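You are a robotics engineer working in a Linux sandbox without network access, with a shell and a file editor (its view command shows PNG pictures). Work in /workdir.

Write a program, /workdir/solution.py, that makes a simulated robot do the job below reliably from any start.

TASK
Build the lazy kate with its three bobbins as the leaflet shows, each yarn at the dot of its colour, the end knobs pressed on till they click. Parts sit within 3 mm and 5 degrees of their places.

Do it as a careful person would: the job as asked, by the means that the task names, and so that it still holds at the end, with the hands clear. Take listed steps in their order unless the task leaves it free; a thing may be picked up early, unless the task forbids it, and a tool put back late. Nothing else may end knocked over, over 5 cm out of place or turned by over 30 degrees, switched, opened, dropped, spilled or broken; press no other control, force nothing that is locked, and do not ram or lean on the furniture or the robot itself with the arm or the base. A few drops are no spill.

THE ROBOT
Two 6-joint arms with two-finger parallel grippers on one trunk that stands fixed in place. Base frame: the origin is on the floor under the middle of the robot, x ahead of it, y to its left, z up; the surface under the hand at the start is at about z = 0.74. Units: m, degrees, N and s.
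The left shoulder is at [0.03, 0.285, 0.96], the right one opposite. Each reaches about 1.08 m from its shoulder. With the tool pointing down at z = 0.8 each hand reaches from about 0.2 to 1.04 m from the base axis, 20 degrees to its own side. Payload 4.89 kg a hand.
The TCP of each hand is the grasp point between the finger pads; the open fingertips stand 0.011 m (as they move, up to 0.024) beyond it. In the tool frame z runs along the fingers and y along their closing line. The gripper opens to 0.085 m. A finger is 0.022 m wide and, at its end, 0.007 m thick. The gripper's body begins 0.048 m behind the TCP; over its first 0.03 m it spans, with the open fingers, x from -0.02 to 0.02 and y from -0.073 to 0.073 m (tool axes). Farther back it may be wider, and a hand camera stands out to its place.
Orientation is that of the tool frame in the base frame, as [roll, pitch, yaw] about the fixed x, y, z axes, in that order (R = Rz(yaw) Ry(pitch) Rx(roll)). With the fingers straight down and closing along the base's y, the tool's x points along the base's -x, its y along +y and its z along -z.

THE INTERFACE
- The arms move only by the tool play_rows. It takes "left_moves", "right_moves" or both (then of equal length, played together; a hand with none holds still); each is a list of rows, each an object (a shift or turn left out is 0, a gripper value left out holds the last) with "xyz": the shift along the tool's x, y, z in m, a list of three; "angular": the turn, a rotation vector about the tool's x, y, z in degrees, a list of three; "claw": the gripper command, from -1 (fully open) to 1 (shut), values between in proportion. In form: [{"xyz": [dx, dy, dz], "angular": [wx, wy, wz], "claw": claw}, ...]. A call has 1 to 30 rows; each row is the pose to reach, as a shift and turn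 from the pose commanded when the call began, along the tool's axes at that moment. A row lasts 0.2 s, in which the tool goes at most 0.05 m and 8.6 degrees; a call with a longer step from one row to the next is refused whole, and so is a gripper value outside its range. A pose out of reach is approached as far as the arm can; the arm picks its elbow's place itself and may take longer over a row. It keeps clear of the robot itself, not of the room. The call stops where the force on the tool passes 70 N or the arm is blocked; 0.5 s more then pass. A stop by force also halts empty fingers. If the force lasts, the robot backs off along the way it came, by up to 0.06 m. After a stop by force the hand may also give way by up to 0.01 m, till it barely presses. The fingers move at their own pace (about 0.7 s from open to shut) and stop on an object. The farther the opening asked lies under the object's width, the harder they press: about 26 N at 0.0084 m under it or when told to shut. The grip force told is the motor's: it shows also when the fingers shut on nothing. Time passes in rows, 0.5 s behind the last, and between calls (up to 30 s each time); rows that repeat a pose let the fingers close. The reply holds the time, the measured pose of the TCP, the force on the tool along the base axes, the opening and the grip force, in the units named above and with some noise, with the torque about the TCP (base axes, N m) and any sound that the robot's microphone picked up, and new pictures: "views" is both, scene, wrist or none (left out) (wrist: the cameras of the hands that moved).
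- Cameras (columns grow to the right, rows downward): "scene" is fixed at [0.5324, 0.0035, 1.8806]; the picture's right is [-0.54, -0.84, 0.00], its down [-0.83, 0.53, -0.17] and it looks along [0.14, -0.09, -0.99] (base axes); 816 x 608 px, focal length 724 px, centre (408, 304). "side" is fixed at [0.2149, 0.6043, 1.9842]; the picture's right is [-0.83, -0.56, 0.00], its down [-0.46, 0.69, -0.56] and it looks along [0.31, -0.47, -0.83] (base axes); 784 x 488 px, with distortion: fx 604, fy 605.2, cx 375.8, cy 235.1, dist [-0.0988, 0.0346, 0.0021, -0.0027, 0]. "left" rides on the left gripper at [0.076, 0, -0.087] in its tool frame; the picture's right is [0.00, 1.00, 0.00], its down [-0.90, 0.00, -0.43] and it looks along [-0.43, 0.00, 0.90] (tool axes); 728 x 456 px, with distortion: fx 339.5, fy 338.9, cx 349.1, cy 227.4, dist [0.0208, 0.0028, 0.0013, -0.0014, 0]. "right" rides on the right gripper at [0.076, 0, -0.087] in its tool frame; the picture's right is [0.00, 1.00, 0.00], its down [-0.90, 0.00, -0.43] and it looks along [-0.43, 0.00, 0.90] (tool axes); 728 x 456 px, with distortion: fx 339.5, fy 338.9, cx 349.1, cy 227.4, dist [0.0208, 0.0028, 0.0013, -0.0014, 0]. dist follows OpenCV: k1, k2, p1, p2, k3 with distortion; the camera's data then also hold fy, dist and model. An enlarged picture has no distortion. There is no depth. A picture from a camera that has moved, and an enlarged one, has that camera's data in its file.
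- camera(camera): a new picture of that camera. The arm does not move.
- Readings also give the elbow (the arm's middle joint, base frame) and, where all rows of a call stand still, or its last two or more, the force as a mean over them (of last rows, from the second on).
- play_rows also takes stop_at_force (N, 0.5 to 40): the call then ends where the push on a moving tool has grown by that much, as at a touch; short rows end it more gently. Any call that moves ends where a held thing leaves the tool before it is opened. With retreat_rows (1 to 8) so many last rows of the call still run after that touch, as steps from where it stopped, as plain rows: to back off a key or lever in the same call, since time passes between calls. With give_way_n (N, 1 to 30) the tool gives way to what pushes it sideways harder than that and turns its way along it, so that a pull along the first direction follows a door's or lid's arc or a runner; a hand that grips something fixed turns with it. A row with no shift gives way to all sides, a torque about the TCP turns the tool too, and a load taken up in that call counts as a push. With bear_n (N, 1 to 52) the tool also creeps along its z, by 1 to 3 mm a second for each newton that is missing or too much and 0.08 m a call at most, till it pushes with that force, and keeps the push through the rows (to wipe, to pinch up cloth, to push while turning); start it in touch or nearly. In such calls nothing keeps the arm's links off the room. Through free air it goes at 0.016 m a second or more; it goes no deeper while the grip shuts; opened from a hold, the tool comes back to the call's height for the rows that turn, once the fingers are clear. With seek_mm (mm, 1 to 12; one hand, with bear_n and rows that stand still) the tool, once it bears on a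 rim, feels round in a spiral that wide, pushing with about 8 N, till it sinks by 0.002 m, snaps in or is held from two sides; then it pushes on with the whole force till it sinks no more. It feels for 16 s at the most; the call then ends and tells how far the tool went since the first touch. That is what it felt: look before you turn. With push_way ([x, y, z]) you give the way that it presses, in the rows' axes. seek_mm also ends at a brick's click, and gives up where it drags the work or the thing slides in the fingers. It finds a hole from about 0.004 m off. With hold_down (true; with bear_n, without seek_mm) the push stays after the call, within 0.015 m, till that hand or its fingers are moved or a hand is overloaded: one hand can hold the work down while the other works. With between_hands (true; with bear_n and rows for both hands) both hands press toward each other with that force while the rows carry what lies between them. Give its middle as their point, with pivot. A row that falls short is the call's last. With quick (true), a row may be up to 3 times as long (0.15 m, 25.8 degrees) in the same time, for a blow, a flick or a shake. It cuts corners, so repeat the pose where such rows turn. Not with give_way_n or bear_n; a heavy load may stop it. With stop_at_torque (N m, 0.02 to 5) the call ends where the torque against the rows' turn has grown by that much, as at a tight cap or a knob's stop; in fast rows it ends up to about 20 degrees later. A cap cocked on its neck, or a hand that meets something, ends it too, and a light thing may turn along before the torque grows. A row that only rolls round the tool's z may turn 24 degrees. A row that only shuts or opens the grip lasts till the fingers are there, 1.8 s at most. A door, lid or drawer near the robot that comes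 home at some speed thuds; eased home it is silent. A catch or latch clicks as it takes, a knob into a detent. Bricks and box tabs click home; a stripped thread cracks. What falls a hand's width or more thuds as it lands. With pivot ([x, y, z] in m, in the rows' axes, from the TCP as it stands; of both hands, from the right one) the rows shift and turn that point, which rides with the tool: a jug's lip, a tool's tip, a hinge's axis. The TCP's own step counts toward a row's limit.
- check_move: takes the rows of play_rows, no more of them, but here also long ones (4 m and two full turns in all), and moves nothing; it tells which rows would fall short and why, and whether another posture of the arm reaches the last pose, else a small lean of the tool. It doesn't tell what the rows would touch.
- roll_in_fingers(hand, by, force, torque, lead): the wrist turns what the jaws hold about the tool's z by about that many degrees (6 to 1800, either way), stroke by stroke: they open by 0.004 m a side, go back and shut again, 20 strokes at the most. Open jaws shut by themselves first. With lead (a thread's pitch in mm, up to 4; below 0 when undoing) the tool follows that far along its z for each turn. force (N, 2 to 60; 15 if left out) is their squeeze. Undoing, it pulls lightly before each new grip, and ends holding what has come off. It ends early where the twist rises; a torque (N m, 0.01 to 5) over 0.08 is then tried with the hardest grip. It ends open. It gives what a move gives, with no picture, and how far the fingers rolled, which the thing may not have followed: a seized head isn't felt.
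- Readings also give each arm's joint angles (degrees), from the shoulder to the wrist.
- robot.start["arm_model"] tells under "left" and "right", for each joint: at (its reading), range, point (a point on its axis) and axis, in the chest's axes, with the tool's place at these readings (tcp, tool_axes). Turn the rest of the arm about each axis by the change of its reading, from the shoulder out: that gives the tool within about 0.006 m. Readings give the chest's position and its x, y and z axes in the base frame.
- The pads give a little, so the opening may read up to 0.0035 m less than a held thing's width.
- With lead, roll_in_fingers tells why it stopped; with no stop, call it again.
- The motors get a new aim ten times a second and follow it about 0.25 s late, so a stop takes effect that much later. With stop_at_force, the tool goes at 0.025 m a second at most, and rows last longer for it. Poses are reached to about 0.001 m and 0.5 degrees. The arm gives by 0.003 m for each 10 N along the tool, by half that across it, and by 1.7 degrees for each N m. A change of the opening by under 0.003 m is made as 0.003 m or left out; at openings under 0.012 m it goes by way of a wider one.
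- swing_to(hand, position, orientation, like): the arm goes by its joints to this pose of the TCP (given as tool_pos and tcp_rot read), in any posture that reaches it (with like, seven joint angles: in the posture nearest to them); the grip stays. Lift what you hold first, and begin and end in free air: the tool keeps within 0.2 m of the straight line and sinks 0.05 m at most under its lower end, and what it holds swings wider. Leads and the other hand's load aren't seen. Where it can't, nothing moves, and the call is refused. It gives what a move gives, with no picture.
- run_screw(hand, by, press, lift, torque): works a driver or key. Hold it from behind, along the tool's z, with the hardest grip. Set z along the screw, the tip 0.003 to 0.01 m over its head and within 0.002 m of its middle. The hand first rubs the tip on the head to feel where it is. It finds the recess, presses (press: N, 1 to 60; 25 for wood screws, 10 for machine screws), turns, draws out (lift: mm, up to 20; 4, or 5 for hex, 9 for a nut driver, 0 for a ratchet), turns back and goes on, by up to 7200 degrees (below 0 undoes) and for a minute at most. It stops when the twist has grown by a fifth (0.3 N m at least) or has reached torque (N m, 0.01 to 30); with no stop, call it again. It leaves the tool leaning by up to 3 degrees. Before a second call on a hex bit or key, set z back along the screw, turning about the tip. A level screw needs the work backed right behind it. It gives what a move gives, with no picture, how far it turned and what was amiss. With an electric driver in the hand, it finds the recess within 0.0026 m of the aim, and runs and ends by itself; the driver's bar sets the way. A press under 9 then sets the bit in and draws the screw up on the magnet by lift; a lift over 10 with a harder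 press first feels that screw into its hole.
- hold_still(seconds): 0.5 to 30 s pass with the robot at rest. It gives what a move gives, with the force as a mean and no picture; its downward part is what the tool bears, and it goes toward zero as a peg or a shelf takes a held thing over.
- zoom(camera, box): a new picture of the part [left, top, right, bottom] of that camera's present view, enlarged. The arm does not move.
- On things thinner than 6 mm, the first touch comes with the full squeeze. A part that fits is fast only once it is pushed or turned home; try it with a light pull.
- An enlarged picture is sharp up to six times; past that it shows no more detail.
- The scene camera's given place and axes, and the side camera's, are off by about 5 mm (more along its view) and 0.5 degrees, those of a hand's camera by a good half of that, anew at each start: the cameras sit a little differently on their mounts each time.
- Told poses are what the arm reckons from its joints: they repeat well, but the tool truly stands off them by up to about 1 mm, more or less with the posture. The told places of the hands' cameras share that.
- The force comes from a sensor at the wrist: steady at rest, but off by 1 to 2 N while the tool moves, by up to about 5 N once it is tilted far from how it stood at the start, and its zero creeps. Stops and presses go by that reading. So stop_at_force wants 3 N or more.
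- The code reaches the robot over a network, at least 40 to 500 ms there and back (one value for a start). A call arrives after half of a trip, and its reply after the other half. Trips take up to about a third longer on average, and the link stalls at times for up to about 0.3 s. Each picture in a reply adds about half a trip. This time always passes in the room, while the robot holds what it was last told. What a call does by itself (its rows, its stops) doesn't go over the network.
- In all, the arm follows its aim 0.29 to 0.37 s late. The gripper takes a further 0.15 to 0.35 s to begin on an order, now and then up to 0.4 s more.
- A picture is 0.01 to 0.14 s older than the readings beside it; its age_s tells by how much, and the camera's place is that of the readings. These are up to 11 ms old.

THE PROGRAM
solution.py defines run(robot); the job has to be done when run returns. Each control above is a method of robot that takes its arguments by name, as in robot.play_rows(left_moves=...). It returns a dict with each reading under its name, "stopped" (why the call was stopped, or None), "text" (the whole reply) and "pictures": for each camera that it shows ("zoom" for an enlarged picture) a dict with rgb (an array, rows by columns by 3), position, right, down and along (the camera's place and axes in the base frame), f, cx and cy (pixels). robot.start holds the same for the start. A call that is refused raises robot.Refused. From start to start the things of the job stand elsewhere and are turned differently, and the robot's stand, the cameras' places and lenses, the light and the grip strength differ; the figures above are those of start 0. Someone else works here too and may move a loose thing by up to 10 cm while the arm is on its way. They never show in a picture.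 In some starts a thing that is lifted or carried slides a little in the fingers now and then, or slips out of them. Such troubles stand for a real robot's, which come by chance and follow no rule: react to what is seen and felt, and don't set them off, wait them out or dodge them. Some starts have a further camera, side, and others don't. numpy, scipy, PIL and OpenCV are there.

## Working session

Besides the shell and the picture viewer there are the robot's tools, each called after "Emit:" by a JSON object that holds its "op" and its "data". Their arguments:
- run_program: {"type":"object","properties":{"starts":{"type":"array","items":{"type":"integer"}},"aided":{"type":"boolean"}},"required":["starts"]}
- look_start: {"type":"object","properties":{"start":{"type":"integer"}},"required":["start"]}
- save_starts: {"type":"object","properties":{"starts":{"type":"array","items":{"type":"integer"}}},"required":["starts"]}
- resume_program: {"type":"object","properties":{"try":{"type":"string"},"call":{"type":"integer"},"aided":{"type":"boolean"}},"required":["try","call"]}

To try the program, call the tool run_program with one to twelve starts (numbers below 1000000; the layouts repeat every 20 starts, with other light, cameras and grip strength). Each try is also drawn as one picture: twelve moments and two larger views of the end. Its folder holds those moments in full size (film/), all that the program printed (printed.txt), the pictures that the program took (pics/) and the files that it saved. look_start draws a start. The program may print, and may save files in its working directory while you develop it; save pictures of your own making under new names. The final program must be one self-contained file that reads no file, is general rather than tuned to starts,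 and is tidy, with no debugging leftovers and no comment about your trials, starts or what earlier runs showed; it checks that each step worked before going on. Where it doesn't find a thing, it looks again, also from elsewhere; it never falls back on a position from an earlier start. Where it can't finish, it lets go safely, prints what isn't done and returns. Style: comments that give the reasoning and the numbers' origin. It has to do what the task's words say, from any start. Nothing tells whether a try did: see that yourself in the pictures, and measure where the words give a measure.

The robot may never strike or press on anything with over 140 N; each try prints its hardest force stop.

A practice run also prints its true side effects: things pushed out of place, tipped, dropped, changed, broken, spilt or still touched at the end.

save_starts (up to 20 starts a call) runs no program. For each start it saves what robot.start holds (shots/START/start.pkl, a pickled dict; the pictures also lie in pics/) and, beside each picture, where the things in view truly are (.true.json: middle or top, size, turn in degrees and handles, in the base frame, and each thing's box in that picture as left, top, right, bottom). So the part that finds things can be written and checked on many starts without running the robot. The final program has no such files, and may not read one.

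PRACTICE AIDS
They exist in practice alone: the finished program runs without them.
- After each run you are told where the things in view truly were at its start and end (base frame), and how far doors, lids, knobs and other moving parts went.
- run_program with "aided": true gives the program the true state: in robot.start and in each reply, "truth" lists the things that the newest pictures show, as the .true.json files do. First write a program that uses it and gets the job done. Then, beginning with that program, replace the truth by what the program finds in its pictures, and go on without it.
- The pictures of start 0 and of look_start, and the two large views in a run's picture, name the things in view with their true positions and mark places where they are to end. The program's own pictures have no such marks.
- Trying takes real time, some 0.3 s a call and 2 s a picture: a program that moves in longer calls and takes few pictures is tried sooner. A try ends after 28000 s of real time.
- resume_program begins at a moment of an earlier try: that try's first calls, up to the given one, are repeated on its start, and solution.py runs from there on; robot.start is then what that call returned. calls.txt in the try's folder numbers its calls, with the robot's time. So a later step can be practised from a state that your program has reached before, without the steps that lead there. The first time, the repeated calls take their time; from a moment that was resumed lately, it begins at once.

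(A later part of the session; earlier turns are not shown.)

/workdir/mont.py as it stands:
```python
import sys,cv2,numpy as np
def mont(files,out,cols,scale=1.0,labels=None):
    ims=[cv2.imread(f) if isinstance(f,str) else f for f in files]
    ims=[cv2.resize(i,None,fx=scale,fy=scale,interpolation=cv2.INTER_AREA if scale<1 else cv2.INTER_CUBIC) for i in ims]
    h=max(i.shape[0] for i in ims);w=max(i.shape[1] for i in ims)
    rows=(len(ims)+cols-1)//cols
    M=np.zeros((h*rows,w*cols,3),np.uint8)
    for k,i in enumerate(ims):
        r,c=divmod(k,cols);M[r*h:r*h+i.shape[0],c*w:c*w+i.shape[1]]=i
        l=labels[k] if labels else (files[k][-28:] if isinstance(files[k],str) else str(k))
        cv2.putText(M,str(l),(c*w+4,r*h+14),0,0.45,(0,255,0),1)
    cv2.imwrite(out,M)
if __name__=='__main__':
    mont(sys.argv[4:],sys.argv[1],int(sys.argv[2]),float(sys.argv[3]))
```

View /workdir/m.png

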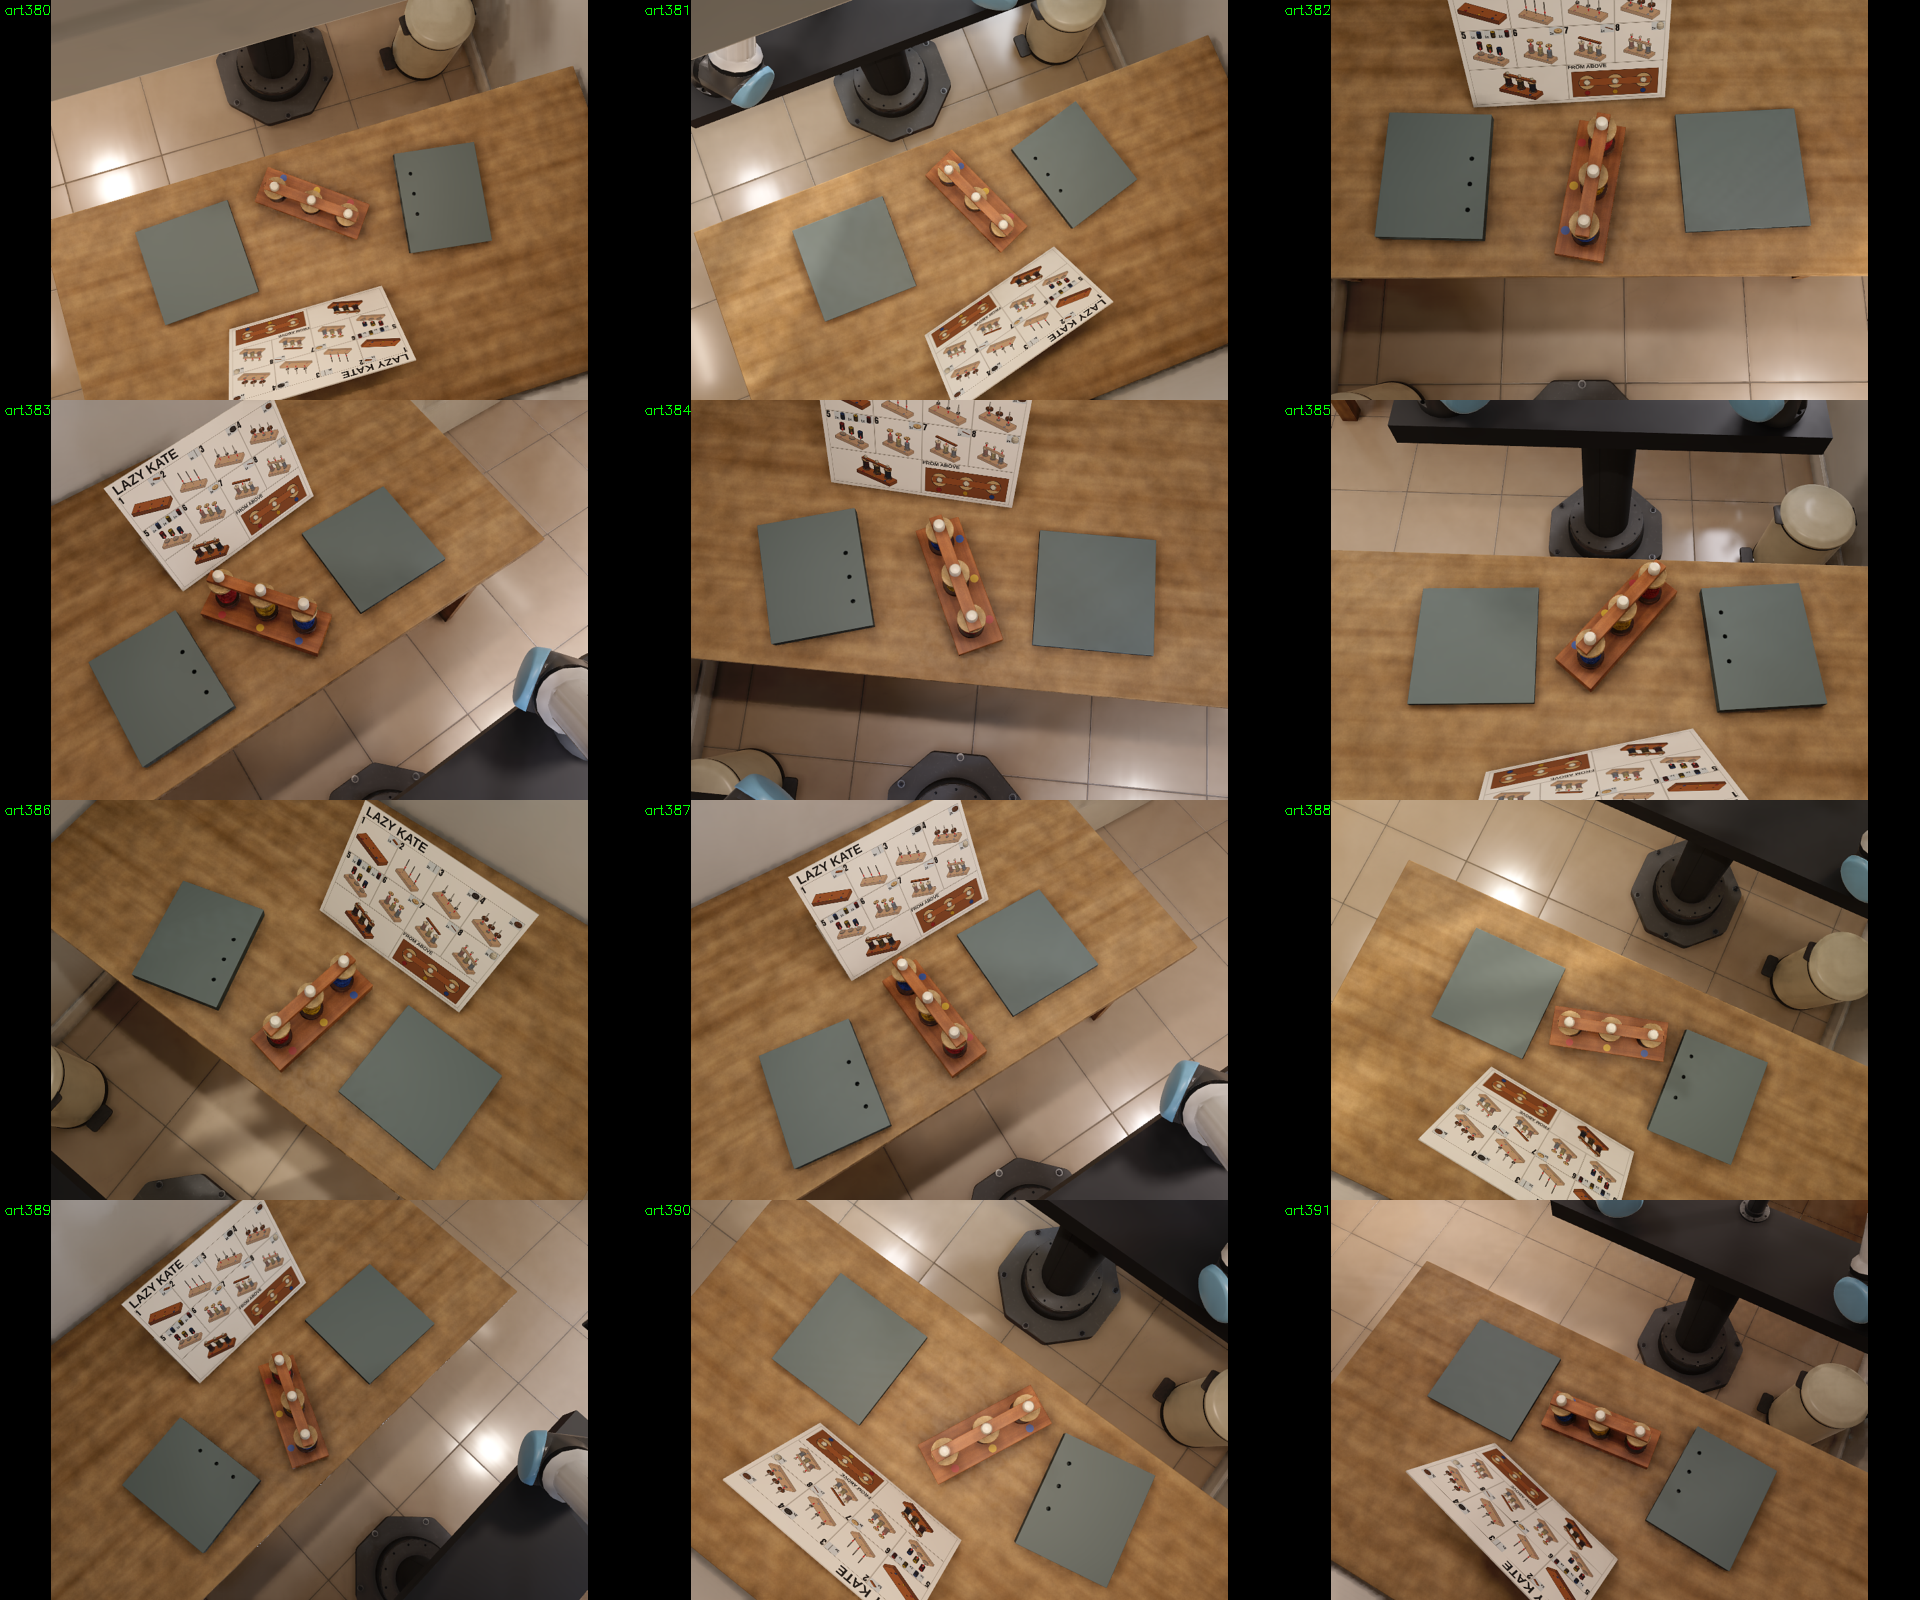

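Emit:
{"op": "run_program", "data": {"starts": [392,393,394,395,396,397,398,399,415,416,418,419]}}

```text
start 392: the program ran to its end; ended at 608 s after 359 calls; force stops 0; side effects: none; picture: runs/057_start392/film.png
truly, at the start (base frame, m): lazy kate base middle [0.608, -0.049, 0.756], turned -24.0 degrees; steel rod middle [0.558, 0.189, 0.822], turned -94.0 degrees; brake washer middle [0.577, 0.239, 0.772], turned -94.0 degrees; grooved whorl middle [0.571, -0.268, 0.759], turned -89.0 degrees; wound core middle [0.732, -0.32, 0.787], turned -155.0 degrees; bobbin flange middle [0.658, -0.266, 0.757], turned -89.0 degrees; steel rod middle [0.613, 0.185, 0.822], turned -94.0 degrees; brake washer middle [0.647, 0.234, 0.772], turned -94.0 degrees; grooved whorl middle [0.573, -0.355, 0.759], turned -89.0 degrees; wound core middle [0.843, -0.415, 0.775], turned -85.0 degrees; bobbin flange middle [0.66, -0.353, 0.757], turned -89.0 degrees; steel rod middle [0.668, 0.181, 0.822], turned -94.0 degrees; brake washer middle [0.717, 0.229, 0.772], turned -94.0 degrees; grooved whorl middle [0.575, -0.442, 0.759], turned -89.0 degrees; wound core middle [0.748, -0.244, 0.787], turned -72.0 degrees; bobbin flange middle [0.662, -0.44, 0.757], turned -89.0 degrees
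truly, at the end (base frame, m): lazy kate base middle [0.608, -0.049, 0.756], turned -24.0 degrees; steel rod middle [0.611, -0.044, 0.827], turned -94.0 degrees; brake washer middle [0.611, -0.044, 0.777], turned -97.0 degrees; grooved whorl middle [0.698, -0.083, 0.789], turned -71.0 degrees; wound core middle [0.525, -0.005, 0.831], turned -155.0 degrees; bobbin flange middle [0.525, -0.005, 0.871], turned -83.0 degrees; steel rod middle [0.698, -0.083, 0.827], turned -94.0 degrees; brake washer middle [0.698, -0.083, 0.777], turned -102.0 degrees; grooved whorl middle [0.611, -0.044, 0.789], turned -88.0 degrees; wound core middle [0.611, -0.044, 0.831], turned -85.0 degrees; bobbin flange middle [0.611, -0.044, 0.871], turned -82.0 degrees; steel rod middle [0.524, -0.005, 0.827], turned -94.0 degrees; brake washer middle [0.524, -0.005, 0.777], turned -97.0 degrees; grooved whorl middle [0.525, -0.005, 0.789], turned -88.0 degrees; wound core middle [0.698, -0.083, 0.831], turned -73.0 degrees; bobbin flange middle [0.698, -0.083, 0.871], turned -89.0 degrees
Setback: the whorl is not where it was
The lazy kate is built.

start 393: the program ran to its end; ended at 822 s after 500 calls; force stops 0; side effects: none; picture: runs/057_start393/film.png
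truly, at the start (base frame, m): lazy kate base middle [0.625, -0.088, 0.756], turned -175.0 degrees; steel rod middle [0.596, 0.156, 0.822], turned -84.0 degrees; brake washer middle [0.606, 0.208, 0.772], turned -84.0 degrees; grooved whorl middle [0.581, -0.254, 0.759], turned 13.0 degrees; wound core middle [0.747, -0.365, 0.787], turned -90.0 degrees; bobbin flange middle [0.66, -0.278, 0.757], turned -90.0 degrees; steel rod middle [0.651, 0.162, 0.822], turned -84.0 degrees; brake washer middle [0.675, 0.215, 0.772], turned -84.0 degrees; grooved whorl middle [0.573, -0.365, 0.759], turned -90.0 degrees; wound core middle [0.831, -0.472, 0.775], turned 11.0 degrees; bobbin flange middle [0.66, -0.365, 0.757], turned -90.0 degrees; steel rod middle [0.705, 0.167, 0.822], turned -84.0 degrees; brake washer middle [0.745, 0.223, 0.772], turned -84.0 degrees; grooved whorl middle [0.551, -0.461, 0.759], turned -145.0 degrees; wound core middle [0.756, -0.164, 0.761], turned -178.0 degrees; bobbin flange middle [0.66, -0.452, 0.757], turned -90.0 degrees
truly, at the end (base frame, m): lazy kate base middle [0.722, -0.076, 0.756], turned -148.0 degrees; steel rod middle [0.725, -0.081, 0.827], turned -84.0 degrees; brake washer middle [0.645, -0.132, 0.777], turned -81.0 degrees; grooved whorl middle [0.645, -0.131, 0.789], turned 20.0 degrees; wound core middle [0.806, -0.03, 0.831], turned -150.0 degrees; bobbin flange middle [0.806, -0.031, 0.871], turned -120.0 degrees; steel rod middle [0.645, -0.131, 0.827], turned -82.0 degrees; brake washer middle [0.725, -0.081, 0.777], turned -78.0 degrees; grooved whorl middle [0.806, -0.03, 0.789], turned -120.0 degrees; wound core middle [0.726, -0.081, 0.831], turned 12.0 degrees; bobbin flange middle [0.726, -0.081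, 0.871], turned -91.0 degrees; steel rod middle [0.806, -0.031, 0.827], turned -102.0 degrees; brake washer middle [0.806, -0.031, 0.777], turned -82.0 degrees; grooved whorl middle [0.725, -0.081, 0.789], turned -138.0 degrees; wound core middle [0.645, -0.131, 0.831], turned -173.0 degrees; bobbin flange middle [0.645, -0.131, 0.871], turned -90.0 degrees
Setback: the rod touched down too soon
Setback: the left arm did not arrive: None
Setback: the base is not where it was
Setback: the rod is not seen in its place
The lazy kate is built.

start 394: the program ran to its end; ended at 638 s after 393 calls; force stops 0; side effects: none; picture: runs/057_start394/film.png
truly, at the start (base frame, m): lazy kate base middle [0.714, 0.121, 0.756], turned 169.0 degrees; steel rod middle [0.608, 0.334, 0.822], turned -105.0 degrees; brake washer middle [0.636, 0.379, 0.772], turned -105.0 degrees; grooved whorl middle [0.619, -0.188, 0.759], turned -90.0 degrees; wound core middle [0.792, -0.276, 0.787], turned -90.0 degrees; bobbin flange middle [0.706, -0.189, 0.757], turned -90.0 degrees; steel rod middle [0.661, 0.319, 0.822], turned -105.0 degrees; brake washer middle [0.703, 0.361, 0.772], turned -105.0 degrees; grooved whorl middle [0.618, -0.275, 0.759], turned -90.0 degrees; wound core middle [0.886, -0.391, 0.775], turned 61.0 degrees; bobbin flange middle [0.705, -0.276, 0.757], turned -90.0 degrees; steel rod middle [0.714, 0.305, 0.822], turned -105.0 degrees; brake washer middle [0.771, 0.342, 0.772], turned -105.0 degrees; grooved whorl middle [0.598, -0.356, 0.759], turned 41.0 degrees; wound core middle [0.793, -0.189, 0.787], turned -90.0 degrees; bobbin flange middle [0.705, -0.363, 0.757], turned -90.0 degrees
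truly, at the end (base frame, m): lazy kate base middle [0.714, 0.121, 0.756], turned 169.0 degrees; steel rod middle [0.714, 0.115, 0.827], turned -106.0 degrees; brake washer middle [0.62, 0.134, 0.777], turned -120.0 degrees; grooved whorl middle [0.713, 0.116, 0.789], turned -121.0 degrees; wound core middle [0.807, 0.097, 0.831], turned -91.0 degrees; bobbin flange middle [0.807, 0.097, 0.871], turned -91.0 degrees; steel rod middle [0.807, 0.097, 0.827], turned -105.0 degrees; brake washer middle [0.807, 0.097, 0.777], turned -113.0 degrees; grooved whorl middle [0.807, 0.097, 0.789], turned 179.0 degrees; wound core middle [0.714, 0.116, 0.831], turned 2.0 degrees; bobbin flange middle [0.714, 0.115, 0.871], turned -126.0 degrees; steel rod middle [0.621, 0.134, 0.827], turned -104.0 degrees; brake washer middle [0.714, 0.115, 0.777], turned -109.0 degrees; grooved whorl middle [0.62, 0.134, 0.789], turned 46.0 degrees; wound core middle [0.62, 0.134, 0.831], turned -89.0 degrees; bobbin flange middle [0.62, 0.134, 0.871], turned -89.0 degrees
Setback: the whorl has left the fingers
Setback: the knob has left the fingers
The lazy kate is built.

start 395: the program ran to its end; ended at 641 s after 372 calls; force stops 0; side effects: none; picture: runs/057_start395/film.png
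truly, at the start (base frame, m): lazy kate base middle [0.713, -0.065, 0.756], turned -39.0 degrees; steel rod middle [0.678, 0.148, 0.822], turned -84.0 degrees; brake washer middle [0.688, 0.2, 0.772], turned -84.0 degrees; grooved whorl middle [0.671, -0.291, 0.759], turned -87.0 degrees; wound core middle [0.871, -0.397, 0.787], turned 88.0 degrees; bobbin flange middle [0.772, -0.253, 0.757], turned -179.0 degrees; steel rod middle [0.733, 0.154, 0.822], turned -84.0 degrees; brake washer middle [0.757, 0.208, 0.772], turned -84.0 degrees; grooved whorl middle [0.676, -0.378, 0.759], turned -87.0 degrees; wound core middle [0.923, -0.464, 0.775], turned -149.0 degrees; bobbin flange middle [0.792, -0.372, 0.757], turned -31.0 degrees; steel rod middle [0.788, 0.16, 0.822], turned -84.0 degrees; brake washer middle [0.827, 0.215, 0.772], turned -84.0 degrees; grooved whorl middle [0.68, -0.465, 0.759], turned -87.0 degrees; wound core middle [0.845, -0.282, 0.787], turned -87.0 degrees; bobbin flange middle [0.767, -0.461, 0.757], turned -87.0 degrees
truly, at the end (base frame, m): lazy kate base middle [0.713, -0.065, 0.756], turned -39.0 degrees; steel rod middle [0.79, -0.121, 0.827], turned -84.0 degrees; brake washer middle [0.79, -0.121, 0.777], turned -72.0 degrees; grooved whorl middle [0.643, -0.001, 0.789], turned -85.0 degrees; wound core middle [0.643, -0.001, 0.831], turned 88.0 degrees; bobbin flange middle [0.643, -0.001, 0.871], turned -179.0 degrees; steel rod middle [0.643, 0.0, 0.827], turned -84.0 degrees; brake washer middle [0.644, -0.001, 0.777], turned -73.0 degrees; grooved whorl middle [0.717, -0.061, 0.789], turned -85.0 degrees; wound core middle [0.717, -0.061, 0.831], turned -149.0 degrees; bobbin flange middle [0.717, -0.061, 0.871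], turned -31.0 degrees; steel rod middle [0.717, -0.061, 0.827], turned -83.0 degrees; brake washer middle [0.717, -0.061, 0.777], turned -74.0 degrees; grooved whorl middle [0.791, -0.121, 0.789], turned -86.0 degrees; wound core middle [0.79, -0.121, 0.831], turned -87.0 degrees; bobbin flange middle [0.79, -0.121, 0.871], turned -87.0 degrees
Setback: the bar has left the fingers
The lazy kate is built.

start 396: the program ran to its end; ended at 602 s after 359 calls; force stops 0; side effects: none; picture: runs/057_start396/film.png
truly, at the start (base frame, m): lazy kate base middle [0.719, -0.014, 0.756], turned -55.0 degrees; steel rod middle [0.627, 0.232, 0.822], turned -100.0 degrees; brake washer middle [0.651, 0.28, 0.772], turned -100.0 degrees; grooved whorl middle [0.62, -0.268, 0.759], turned -91.0 degrees; wound core middle [0.792, -0.359, 0.787], turned -91.0 degrees; bobbin flange middle [0.707, -0.27, 0.757], turned -91.0 degrees; steel rod middle [0.682, 0.223, 0.822], turned -100.0 degrees; brake washer middle [0.72, 0.268, 0.772], turned -100.0 degrees; grooved whorl middle [0.618, -0.355, 0.759], turned -91.0 degrees; wound core middle [0.879, -0.394, 0.775], turned -19.0 degrees; bobbin flange middle [0.697, -0.362, 0.757], turned 157.0 degrees; steel rod middle [0.736, 0.213, 0.822], turned -100.0 degrees; brake washer middle [0.789, 0.255, 0.772], turned -100.0 degrees; grooved whorl middle [0.587, -0.46, 0.759], turned 125.0 degrees; wound core middle [0.794, -0.272, 0.787], turned -91.0 degrees; bobbin flange middle [0.753, -0.46, 0.757], turned 19.0 degrees
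truly, at the end (base frame, m): lazy kate base middle [0.719, -0.014, 0.756], turned -55.0 degrees; steel rod middle [0.779, -0.088, 0.827], turned -100.0 degrees; brake washer middle [0.779, -0.088, 0.777], turned -104.0 degrees; grooved whorl middle [0.779, -0.088, 0.789], turned -92.0 degrees; wound core middle [0.669, 0.067, 0.831], turned -91.0 degrees; bobbin flange middle [0.669, 0.067, 0.871], turned -91.0 degrees; steel rod middle [0.669, 0.067, 0.827], turned -100.0 degrees; brake washer middle [0.724, -0.011, 0.777], turned -114.0 degrees; grooved whorl middle [0.724, -0.011, 0.789], turned -92.0 degrees; wound core middle [0.724, -0.011, 0.831], turned -19.0 degrees; bobbin flange middle [0.779, -0.088, 0.871], turned 158.0 degrees; steel rod middle [0.724, -0.011, 0.827], turned -100.0 degrees; brake washer middle [0.669, 0.067, 0.777], turned -107.0 degrees; grooved whorl middle [0.669, 0.067, 0.789], turned 129.0 degrees; wound core middle [0.779, -0.088, 0.831], turned -91.0 degrees; bobbin flange middle [0.724, -0.011, 0.871], turned 18.0 degrees
The lazy kate is built.

start 397: the program ran to its end; ended at 622 s after 356 calls; force stops 0; side effects: none; picture: runs/057_start397/film.png
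truly, at the start (base frame, m): lazy kate base middle [0.756, 0.019, 0.756], turned 162.0 degrees; steel rod middle [0.645, 0.284, 0.822], turned -109.0 degrees; brake washer middle [0.675, 0.328, 0.772], turned -109.0 degrees; grooved whorl middle [0.669, -0.136, 0.759], turned -4.0 degrees; wound core middle [0.847, -0.288, 0.787], turned -33.0 degrees; bobbin flange middle [0.76, -0.178, 0.757], turned -90.0 degrees; steel rod middle [0.697, 0.267, 0.822], turned -109.0 degrees; brake washer middle [0.742, 0.306, 0.772], turned -109.0 degrees; grooved whorl middle [0.673, -0.265, 0.759], turned -90.0 degrees; wound core middle [0.946, -0.34, 0.775], turned -139.0 degrees; bobbin flange middle [0.76, -0.265, 0.757], turned -90.0 degrees; steel rod middle [0.749, 0.249, 0.822], turned -109.0 degrees; brake washer middle [0.808, 0.283, 0.772], turned -109.0 degrees; grooved whorl middle [0.661, -0.345, 0.759], turned -117.0 degrees; wound core middle [0.847, -0.178, 0.787], turned -90.0 degrees; bobbin flange middle [0.76, -0.352, 0.757], turned -90.0 degrees
truly, at the end (base frame, m): lazy kate base middle [0.756, 0.019, 0.756], turned 162.0 degrees; steel rod middle [0.664, 0.044, 0.827], turned -108.0 degrees; brake washer middle [0.664, 0.044, 0.777], turned -117.0 degrees; grooved whorl middle [0.664, 0.044, 0.789], turned -6.0 degrees; wound core middle [0.844, -0.017, 0.831], turned -33.0 degrees; bobbin flange middle [0.754, 0.013, 0.871], turned -90.0 degrees; steel rod middle [0.754, 0.014, 0.827], turned -108.0 degrees; brake washer middle [0.754, 0.013, 0.777], turned -119.0 degrees; grooved whorl middle [0.844, -0.017, 0.789], turned 162.0 degrees; wound core middle [0.754, 0.014, 0.831], turned -138.0 degrees; bobbin flange middle [0.664, 0.044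, 0.871], turned -90.0 degrees; steel rod middle [0.844, -0.017, 0.827], turned -108.0 degrees; brake washer middle [0.844, -0.017, 0.777], turned -108.0 degrees; grooved whorl middle [0.754, 0.013, 0.789], turned -115.0 degrees; wound core middle [0.664, 0.044, 0.831], turned -90.0 degrees; bobbin flange middle [0.844, -0.017, 0.871], turned -90.0 degrees
The lazy kate is built.

start 398: the program ran to its end; ended at 643 s after 383 calls; force stops 0; side effects: none; picture: runs/057_start398/film.png
truly, at the start (base frame, m): lazy kate base middle [0.654, -0.068, 0.756], turned -174.0 degrees; steel rod middle [0.541, 0.307, 0.822], turned -116.0 degrees; brake washer middle [0.577, 0.346, 0.772], turned -116.0 degrees; grooved whorl middle [0.573, -0.226, 0.759], turned -90.0 degrees; wound core middle [0.748, -0.312, 0.787], turned -90.0 degrees; bobbin flange middle [0.66, -0.226, 0.757], turned -90.0 degrees; steel rod middle [0.59, 0.283, 0.822], turned -116.0 degrees; brake washer middle [0.639, 0.315, 0.772], turned -116.0 degrees; grooved whorl middle [0.574, -0.313, 0.759], turned -90.0 degrees; wound core middle [0.854, -0.377, 0.76], turned -86.0 degrees; bobbin flange middle [0.661, -0.313, 0.757], turned -90.0 degrees; steel rod middle [0.639, 0.258, 0.822], turned -116.0 degrees; brake washer middle [0.702, 0.284, 0.772], turned -116.0 degrees; grooved whorl middle [0.581, -0.423, 0.759], turned -176.0 degrees; wound core middle [0.747, -0.225, 0.787], turned -90.0 degrees; bobbin flange middle [0.661, -0.4, 0.757], turned -90.0 degrees
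truly, at the end (base frame, m): lazy kate base middle [0.654, -0.068, 0.756], turned -174.0 degrees; steel rod middle [0.561, -0.083, 0.827], turned -117.0 degrees; brake washer middle [0.561, -0.083, 0.777], turned -102.0 degrees; grooved whorl middle [0.749, -0.065, 0.789], turned -91.0 degrees; wound core middle [0.75, -0.064, 0.831], turned -91.0 degrees; bobbin flange middle [0.561, -0.083, 0.871], turned -90.0 degrees; steel rod middle [0.749, -0.065, 0.827], turned -117.0 degrees; brake washer middle [0.655, -0.074, 0.777], turned -111.0 degrees; grooved whorl middle [0.655, -0.074, 0.789], turned -89.0 degrees; wound core middle [0.655, -0.074, 0.831], turned -165.0 degrees; bobbin flange middle [0.75, -0.064, 0.871], turned -91.0 degrees; steel rod middle [0.655, -0.074, 0.827], turned -117.0 degrees; brake washer middle [0.749, -0.065, 0.777], turned -76.0 degrees; grooved whorl middle [0.56, -0.083, 0.789], turned -173.0 degrees; wound core middle [0.561, -0.083, 0.831], turned -90.0 degrees; bobbin flange middle [0.655, -0.074, 0.871], turned -90.0 degrees
The lazy kate is built.

start 399: the program ran to its end; ended at 726 s after 427 calls; force stops 0; side effects: none; picture: runs/057_start399/film.png
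truly, at the start (base frame, m): lazy kate base middle [0.657, -0.083, 0.756], turned -39.0 degrees; steel rod middle [0.601, 0.147, 0.822], turned -88.0 degrees; brake washer middle [0.614, 0.199, 0.772], turned -88.0 degrees; grooved whorl middle [0.573, -0.278, 0.759], turned -90.0 degrees; wound core middle [0.747, -0.365, 0.787], turned -90.0 degrees; bobbin flange middle [0.676, -0.285, 0.757], turned -163.0 degrees; steel rod middle [0.656, 0.15, 0.822], turned -88.0 degrees; brake washer middle [0.684, 0.202, 0.772], turned -88.0 degrees; grooved whorl middle [0.573, -0.365, 0.759], turned -90.0 degrees; wound core middle [0.781, -0.484, 0.787], turned 138.0 degrees; bobbin flange middle [0.66, -0.365, 0.757], turned -90.0 degrees; steel rod middle [0.711, 0.152, 0.822], turned -88.0 degrees; brake washer middle [0.754, 0.205, 0.772], turned -88.0 degrees; grooved whorl middle [0.523, -0.466, 0.757], turned 144.0 degrees; wound core middle [0.747, -0.278, 0.787], turned -90.0 degrees; bobbin flange middle [0.66, -0.452, 0.757], turned -90.0 degrees
truly, at the end (base frame, m): lazy kate base middle [0.657, -0.083, 0.756], turned -39.0 degrees; steel rod middle [0.734, -0.138, 0.827], turned -81.0 degrees; brake washer middle [0.587, -0.018, 0.777], turned -86.0 degrees; grooved whorl middle [0.587, -0.018, 0.789], turned -90.0 degrees; wound core middle [0.588, -0.018, 0.831], turned -90.0 degrees; bobbin flange middle [0.661, -0.078, 0.871], turned -162.0 degrees; steel rod middle [0.661, -0.078, 0.827], turned -87.0 degrees; brake washer middle [0.661, -0.078, 0.777], turned -84.0 degrees; grooved whorl middle [0.661, -0.078, 0.789], turned -86.0 degrees; wound core middle [0.661, -0.078, 0.831], turned 138.0 degrees; bobbin flange middle [0.588, -0.017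, 0.871], turned -103.0 degrees; steel rod middle [0.587, -0.018, 0.827], turned -87.0 degrees; brake washer middle [0.734, -0.138, 0.777], turned -87.0 degrees; grooved whorl middle [0.734, -0.138, 0.789], turned 138.0 degrees; wound core middle [0.734, -0.138, 0.831], turned -90.0 degrees; bobbin flange middle [0.734, -0.138, 0.871], turned -90.0 degrees
Setback: the whorl is not where it was
Setback: the knob has left the fingers
Setback: the knob had to be drawn into the open
The lazy kate is built.

start 415: the program ran to its end; ended at 594 s after 364 calls; force stops 0; side effects: none; picture: runs/057_start415/film.png
truly, at the start (base frame, m): lazy kate base middle [0.713, -0.066, 0.756], turned -39.0 degrees; steel rod middle [0.678, 0.147, 0.822], turned -84.0 degrees; brake washer middle [0.688, 0.2, 0.772], turned -84.0 degrees; grooved whorl middle [0.671, -0.291, 0.759], turned -87.0 degrees; wound core middle [0.871, -0.398, 0.787], turned 88.0 degrees; bobbin flange middle [0.772, -0.253, 0.757], turned -179.0 degrees; steel rod middle [0.733, 0.153, 0.822], turned -84.0 degrees; brake washer middle [0.757, 0.207, 0.772], turned -84.0 degrees; grooved whorl middle [0.676, -0.378, 0.759], turned -87.0 degrees; wound core middle [0.923, -0.464, 0.775], turned -149.0 degrees; bobbin flange middle [0.792, -0.372, 0.757], turned -31.0 degrees; steel rod middle [0.788, 0.159, 0.822], turned -84.0 degrees; brake washer middle [0.827, 0.215, 0.772], turned -84.0 degrees; grooved whorl middle [0.68, -0.465, 0.759], turned -87.0 degrees; wound core middle [0.845, -0.283, 0.787], turned -87.0 degrees; bobbin flange middle [0.767, -0.461, 0.757], turned -87.0 degrees
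truly, at the end (base frame, m): lazy kate base middle [0.713, -0.066, 0.756], turned -39.0 degrees; steel rod middle [0.79, -0.121, 0.827], turned -84.0 degrees; brake washer middle [0.79, -0.121, 0.777], turned -76.0 degrees; grooved whorl middle [0.79, -0.121, 0.789], turned -86.0 degrees; wound core middle [0.643, -0.001, 0.831], turned 88.0 degrees; bobbin flange middle [0.644, -0.001, 0.871], turned -178.0 degrees; steel rod middle [0.717, -0.061, 0.827], turned -85.0 degrees; brake washer middle [0.717, -0.061, 0.777], turned -84.0 degrees; grooved whorl middle [0.717, -0.061, 0.789], turned -86.0 degrees; wound core middle [0.717, -0.061, 0.831], turned -148.0 degrees; bobbin flange middle [0.717, -0.061, 0.871], turned -36.0 degrees; steel rod middle [0.643, -0.001, 0.827], turned -84.0 degrees; brake washer middle [0.643, -0.001, 0.777], turned -67.0 degrees; grooved whorl middle [0.644, -0.001, 0.789], turned -37.0 degrees; wound core middle [0.791, -0.121, 0.831], turned -87.0 degrees; bobbin flange middle [0.791, -0.121, 0.871], turned -87.0 degrees
Setback: the whorl is not where it was
The lazy kate is built.

start 416: the program ran to its end; ended at 619 s after 382 calls; force stops 0; side effects: none; picture: runs/057_start416/film.png
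truly, at the start (base frame, m): lazy kate base middle [0.719, -0.014, 0.756], turned -55.0 degrees; steel rod middle [0.627, 0.232, 0.822], turned -100.0 degrees; brake washer middle [0.651, 0.28, 0.772], turned -100.0 degrees; grooved whorl middle [0.62, -0.268, 0.759], turned -91.0 degrees; wound core middle [0.792, -0.359, 0.787], turned -91.0 degrees; bobbin flange middle [0.707, -0.27, 0.757], turned -91.0 degrees; steel rod middle [0.682, 0.223, 0.822], turned -100.0 degrees; brake washer middle [0.72, 0.268, 0.772], turned -100.0 degrees; grooved whorl middle [0.618, -0.355, 0.759], turned -91.0 degrees; wound core middle [0.879, -0.394, 0.775], turned -19.0 degrees; bobbin flange middle [0.697, -0.362, 0.757], turned 157.0 degrees; steel rod middle [0.736, 0.213, 0.822], turned -100.0 degrees; brake washer middle [0.789, 0.255, 0.772], turned -100.0 degrees; grooved whorl middle [0.587, -0.46, 0.759], turned 125.0 degrees; wound core middle [0.794, -0.272, 0.787], turned -91.0 degrees; bobbin flange middle [0.753, -0.46, 0.757], turned 19.0 degrees
truly, at the end (base frame, m): lazy kate base middle [0.719, -0.014, 0.756], turned -55.0 degrees; steel rod middle [0.669, 0.067, 0.827], turned -100.0 degrees; brake washer middle [0.779, -0.088, 0.777], turned -107.0 degrees; grooved whorl middle [0.724, -0.011, 0.789], turned -92.0 degrees; wound core middle [0.669, 0.066, 0.831], turned -92.0 degrees; bobbin flange middle [0.724, -0.011, 0.871], turned -91.0 degrees; steel rod middle [0.724, -0.011, 0.827], turned -100.0 degrees; brake washer middle [0.724, -0.011, 0.777], turned -106.0 degrees; grooved whorl middle [0.669, 0.067, 0.789], turned -91.0 degrees; wound core middle [0.723, -0.011, 0.831], turned -19.0 degrees; bobbin flange middle [0.669, 0.066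, 0.871], turned 161.0 degrees; steel rod middle [0.779, -0.088, 0.827], turned -100.0 degrees; brake washer middle [0.669, 0.067, 0.777], turned -113.0 degrees; grooved whorl middle [0.779, -0.088, 0.789], turned 129.0 degrees; wound core middle [0.779, -0.088, 0.831], turned -91.0 degrees; bobbin flange middle [0.779, -0.088, 0.871], turned 19.0 degrees
Setback: the flange is not where it was
The lazy kate is built.

start 418: the program ran to its end; ended at 721 s after 390 calls; force stops 0; side effects: none; picture: runs/057_start418/film.png
truly, at the start (base frame, m): lazy kate base middle [0.654, -0.068, 0.756], turned -174.0 degrees; steel rod middle [0.541, 0.307, 0.822], turned -116.0 degrees; brake washer middle [0.577, 0.346, 0.772], turned -116.0 degrees; grooved whorl middle [0.573, -0.226, 0.759], turned -90.0 degrees; wound core middle [0.748, -0.312, 0.787], turned -90.0 degrees; bobbin flange middle [0.66, -0.226, 0.757], turned -90.0 degrees; steel rod middle [0.59, 0.283, 0.822], turned -116.0 degrees; brake washer middle [0.639, 0.315, 0.772], turned -116.0 degrees; grooved whorl middle [0.574, -0.313, 0.759], turned -90.0 degrees; wound core middle [0.854, -0.377, 0.76], turned -86.0 degrees; bobbin flange middle [0.661, -0.313, 0.757], turned -90.0 degrees; steel rod middle [0.639, 0.258, 0.822], turned -116.0 degrees; brake washer middle [0.702, 0.284, 0.772], turned -116.0 degrees; grooved whorl middle [0.581, -0.423, 0.759], turned -176.0 degrees; wound core middle [0.747, -0.225, 0.787], turned -90.0 degrees; bobbin flange middle [0.661, -0.4, 0.757], turned -90.0 degrees
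truly, at the end (base frame, m): lazy kate base middle [0.654, -0.068, 0.756], turned -174.0 degrees; steel rod middle [0.749, -0.065, 0.827], turned -117.0 degrees; brake washer middle [0.56, -0.083, 0.777], turned -95.0 degrees; grooved whorl middle [0.655, -0.074, 0.789], turned -90.0 degrees; wound core middle [0.75, -0.065, 0.831], turned -89.0 degrees; bobbin flange middle [0.75, -0.065, 0.871], turned -90.0 degrees; steel rod middle [0.655, -0.074, 0.827], turned -117.0 degrees; brake washer middle [0.749, -0.065, 0.777], turned -84.0 degrees; grooved whorl middle [0.75, -0.065, 0.789], turned -89.0 degrees; wound core middle [0.655, -0.074, 0.831], turned -165.0 degrees; bobbin flange middle [0.56, -0.083, 0.871], turned -90.0 degrees; steel rod middle [0.56, -0.083, 0.827], turned -117.0 degrees; brake washer middle [0.655, -0.074, 0.777], turned -104.0 degrees; grooved whorl middle [0.56, -0.083, 0.789], turned -172.0 degrees; wound core middle [0.56, -0.083, 0.831], turned -89.0 degrees; bobbin flange middle [0.655, -0.074, 0.871], turned -90.0 degrees
The lazy kate is built.

start 419: the program ran to its end; ended at 652 s after 366 calls; force stops 0; side effects: none; picture: runs/057_start419/film.png
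truly, at the start (base frame, m): lazy kate base middle [0.657, -0.083, 0.756], turned -39.0 degrees; steel rod middle [0.601, 0.147, 0.822], turned -88.0 degrees; brake washer middle [0.614, 0.199, 0.772], turned -88.0 degrees; grooved whorl middle [0.573, -0.278, 0.759], turned -90.0 degrees; wound core middle [0.747, -0.365, 0.787], turned -90.0 degrees; bobbin flange middle [0.676, -0.285, 0.757], turned -163.0 degrees; steel rod middle [0.656, 0.15, 0.822], turned -88.0 degrees; brake washer middle [0.684, 0.202, 0.772], turned -88.0 degrees; grooved whorl middle [0.573, -0.365, 0.759], turned -90.0 degrees; wound core middle [0.781, -0.484, 0.787], turned 138.0 degrees; bobbin flange middle [0.66, -0.365, 0.757], turned -90.0 degrees; steel rod middle [0.711, 0.152, 0.822], turned -88.0 degrees; brake washer middle [0.754, 0.205, 0.772], turned -88.0 degrees; grooved whorl middle [0.523, -0.466, 0.757], turned 144.0 degrees; wound core middle [0.747, -0.278, 0.787], turned -90.0 degrees; bobbin flange middle [0.66, -0.452, 0.757], turned -90.0 degrees
truly, at the end (base frame, m): lazy kate base middle [0.657, -0.083, 0.756], turned -39.0 degrees; steel rod middle [0.734, -0.138, 0.827], turned -88.0 degrees; brake washer middle [0.66, -0.078, 0.777], turned -86.0 degrees; grooved whorl middle [0.734, -0.138, 0.789], turned -95.0 degrees; wound core middle [0.587, -0.018, 0.831], turned -90.0 degrees; bobbin flange middle [0.587, -0.018, 0.871], turned 172.0 degrees; steel rod middle [0.587, -0.018, 0.827], turned -87.0 degrees; brake washer middle [0.734, -0.138, 0.777], turned -80.0 degrees; grooved whorl middle [0.661, -0.078, 0.789], turned -99.0 degrees; wound core middle [0.661, -0.078, 0.831], turned 147.0 degrees; bobbin flange middle [0.661, -0.078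, 0.871], turned -98.0 degrees; steel rod middle [0.661, -0.078, 0.827], turned -88.0 degrees; brake washer middle [0.587, -0.018, 0.777], turned -87.0 degrees; grooved whorl middle [0.587, -0.018, 0.789], turned 141.0 degrees; wound core middle [0.734, -0.138, 0.831], turned -90.0 degrees; bobbin flange middle [0.734, -0.138, 0.871], turned -90.0 degrees
Setback: the yellow core is not where it was
The lazy kate is built.
```

```bash
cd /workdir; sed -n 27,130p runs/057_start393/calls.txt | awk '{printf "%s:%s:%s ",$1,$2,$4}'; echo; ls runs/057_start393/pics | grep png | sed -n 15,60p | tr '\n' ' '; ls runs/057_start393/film
```

```text
27:53.7:check_move 28:57.4:play_rows 29:57.5:zoom 30:58.0:check_move 31:59.5:play_rows 32:62.8:play_rows 33:64.5:play_rows 34:68.6:play_rows 35:68.7:zoom 36:69.2:zoom 37:70.8:play_rows 38:72.0:play_rows 39:74.9:play_rows 40:76.4:play_rows 41:77.7:play_rows 42:77.8:zoom 43:79.0:play_rows 44:79.1:zoom 45:82.1:play_rows 46:82.2:zoom 47:82.7:zoom 48:84.3:play_rows 49:85.6:play_rows 50:87.1:play_rows 51:88.2:play_rows 52:88.4:zoom 53:89.5:play_rows 54:89.7:zoom 55:92.7:play_rows 56:92.8:zoom 57:93.2:zoom 58:94.8:play_rows 59:96.0:play_rows 60:97.1:play_rows 61:98.2:play_rows 62:100.8:play_rows 63:102.4:play_rows 64:103.5:play_rows 65:103.6:zoom 66:104.8:play_rows 67:104.9:zoom 68:107.9:play_rows 69:108.0:zoom 70:108.5:zoom 71:110.1:play_rows 72:111.2:play_rows 73:112.3:play_rows 74:113.4:play_rows 75:114.5:play_rows 76:116.7:play_rows 77:118.2:play_rows 78:119.3:play_rows 79:119.4:zoom 80:120.6:play_rows 81:120.7:zoom 82:123.5:play_rows 83:123.6:zoom 84:124.1:zoom 85:125.7:play_rows 86:129.2:play_rows 87:130.7:play_rows 88:131.8:play_rows 89:131.9:zoom 90:133.1:play_rows 91:133.2:zoom 92:135.8:play_rows 93:135.9:zoom 94:136.4:zoom 95:138.0:play_rows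 96:142.7:play_rows 97:142.8:camera 98:147.2:play_rows 99:147.3:zoom 100:147.8:zoom 101:149.4:play_rows 102:153.9:play_rows 103:154.0:camera 104:158.2:play_rows 105:158.3:zoom 106:162.9:play_rows 107:163.1:zoom 108:163.5:zoom 109:165.1:play_rows 110:166.2:play_rows 111:168.3:play_rows 112:169.8:play_rows 113:170.9:play_rows 114:171.1:zoom 115:172.2:play_rows 116:172.4:zoom 117:175.4:play_rows 118:175.5:zoom 119:176.0:zoom 120:180.6:play_rows 121:180.7:camera 122:184.5:play_rows 123:184.6:zoom 124:190.1:play_rows 125:190.2:zoom 126:190.7:zoom 127:192.3:play_rows 128:196.8:play_rows 129:199.1:play_rows 130:199.2:zoom 
031_zoom.png 033_scene.png 037_zoom.png 045_zoom.png 046_zoom.png 053_zoom.png 055_zoom.png 058_zoom.png 059_zoom.png 065_zoom.png 067_zoom.png 070_zoom.png 071_zoom.png 081_zoom.png 083_zoom.png 085_zoom.png 086_zoom.png 097_zoom.png 099_zoom.png 102_zoom.png 103_zoom.png 109_zoom.png 111_zoom.png 113_zoom.png 114_zoom.png 118_scene.png 120_zoom.png 121_zoom.png 125_scene.png 127_zoom.png 130_zoom.png 131_zoom.png 137_zoom.png 140_zoom.png 142_zoom.png 143_zoom.png 145_scene.png 147_zoom.png 149_zoom.png 150_zoom.png 155_zoom.png 158_zoom.png 160_zoom.png 162_zoom.png 165_scene.png 167_zoom.png 00_0s.png
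01_32s.png
02_69s.png
03_103s.png
04_143s.png
05_191s.png
06_287s.png
07_401s.png
08_524s.png
09_614s.png
10_719s.png
11_822s.png
```

View /workdir/runs/057_start393/film.png

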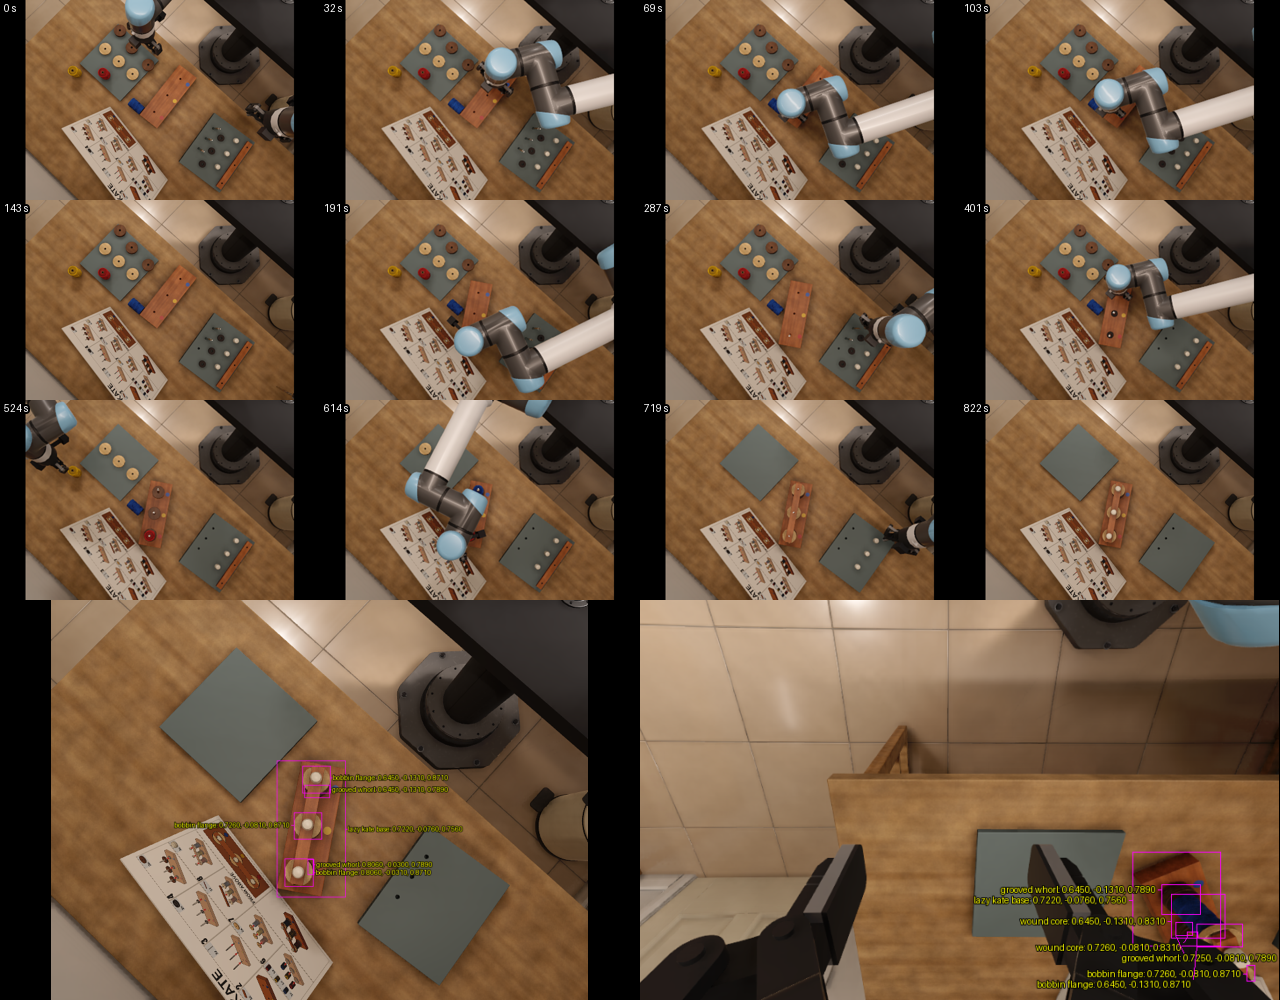

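```bash
cd /workdir && python - <<'E'
from mont import mont
import cv2
D='runs/057_start393/pics/'
n=['045','046','053','055','058','059','065','067','070','071','081','083','085','086','097','099','102','103','109','111','113','114','120','121','127','130','131','137','140','142','143','147','149','150','155']
ims=[cv2.imread(D+f+'_zoom.png')[:,164:564] for f in n]
mont(ims,'m.png',9,0.5,n)
E
```

```text
(no output)
```

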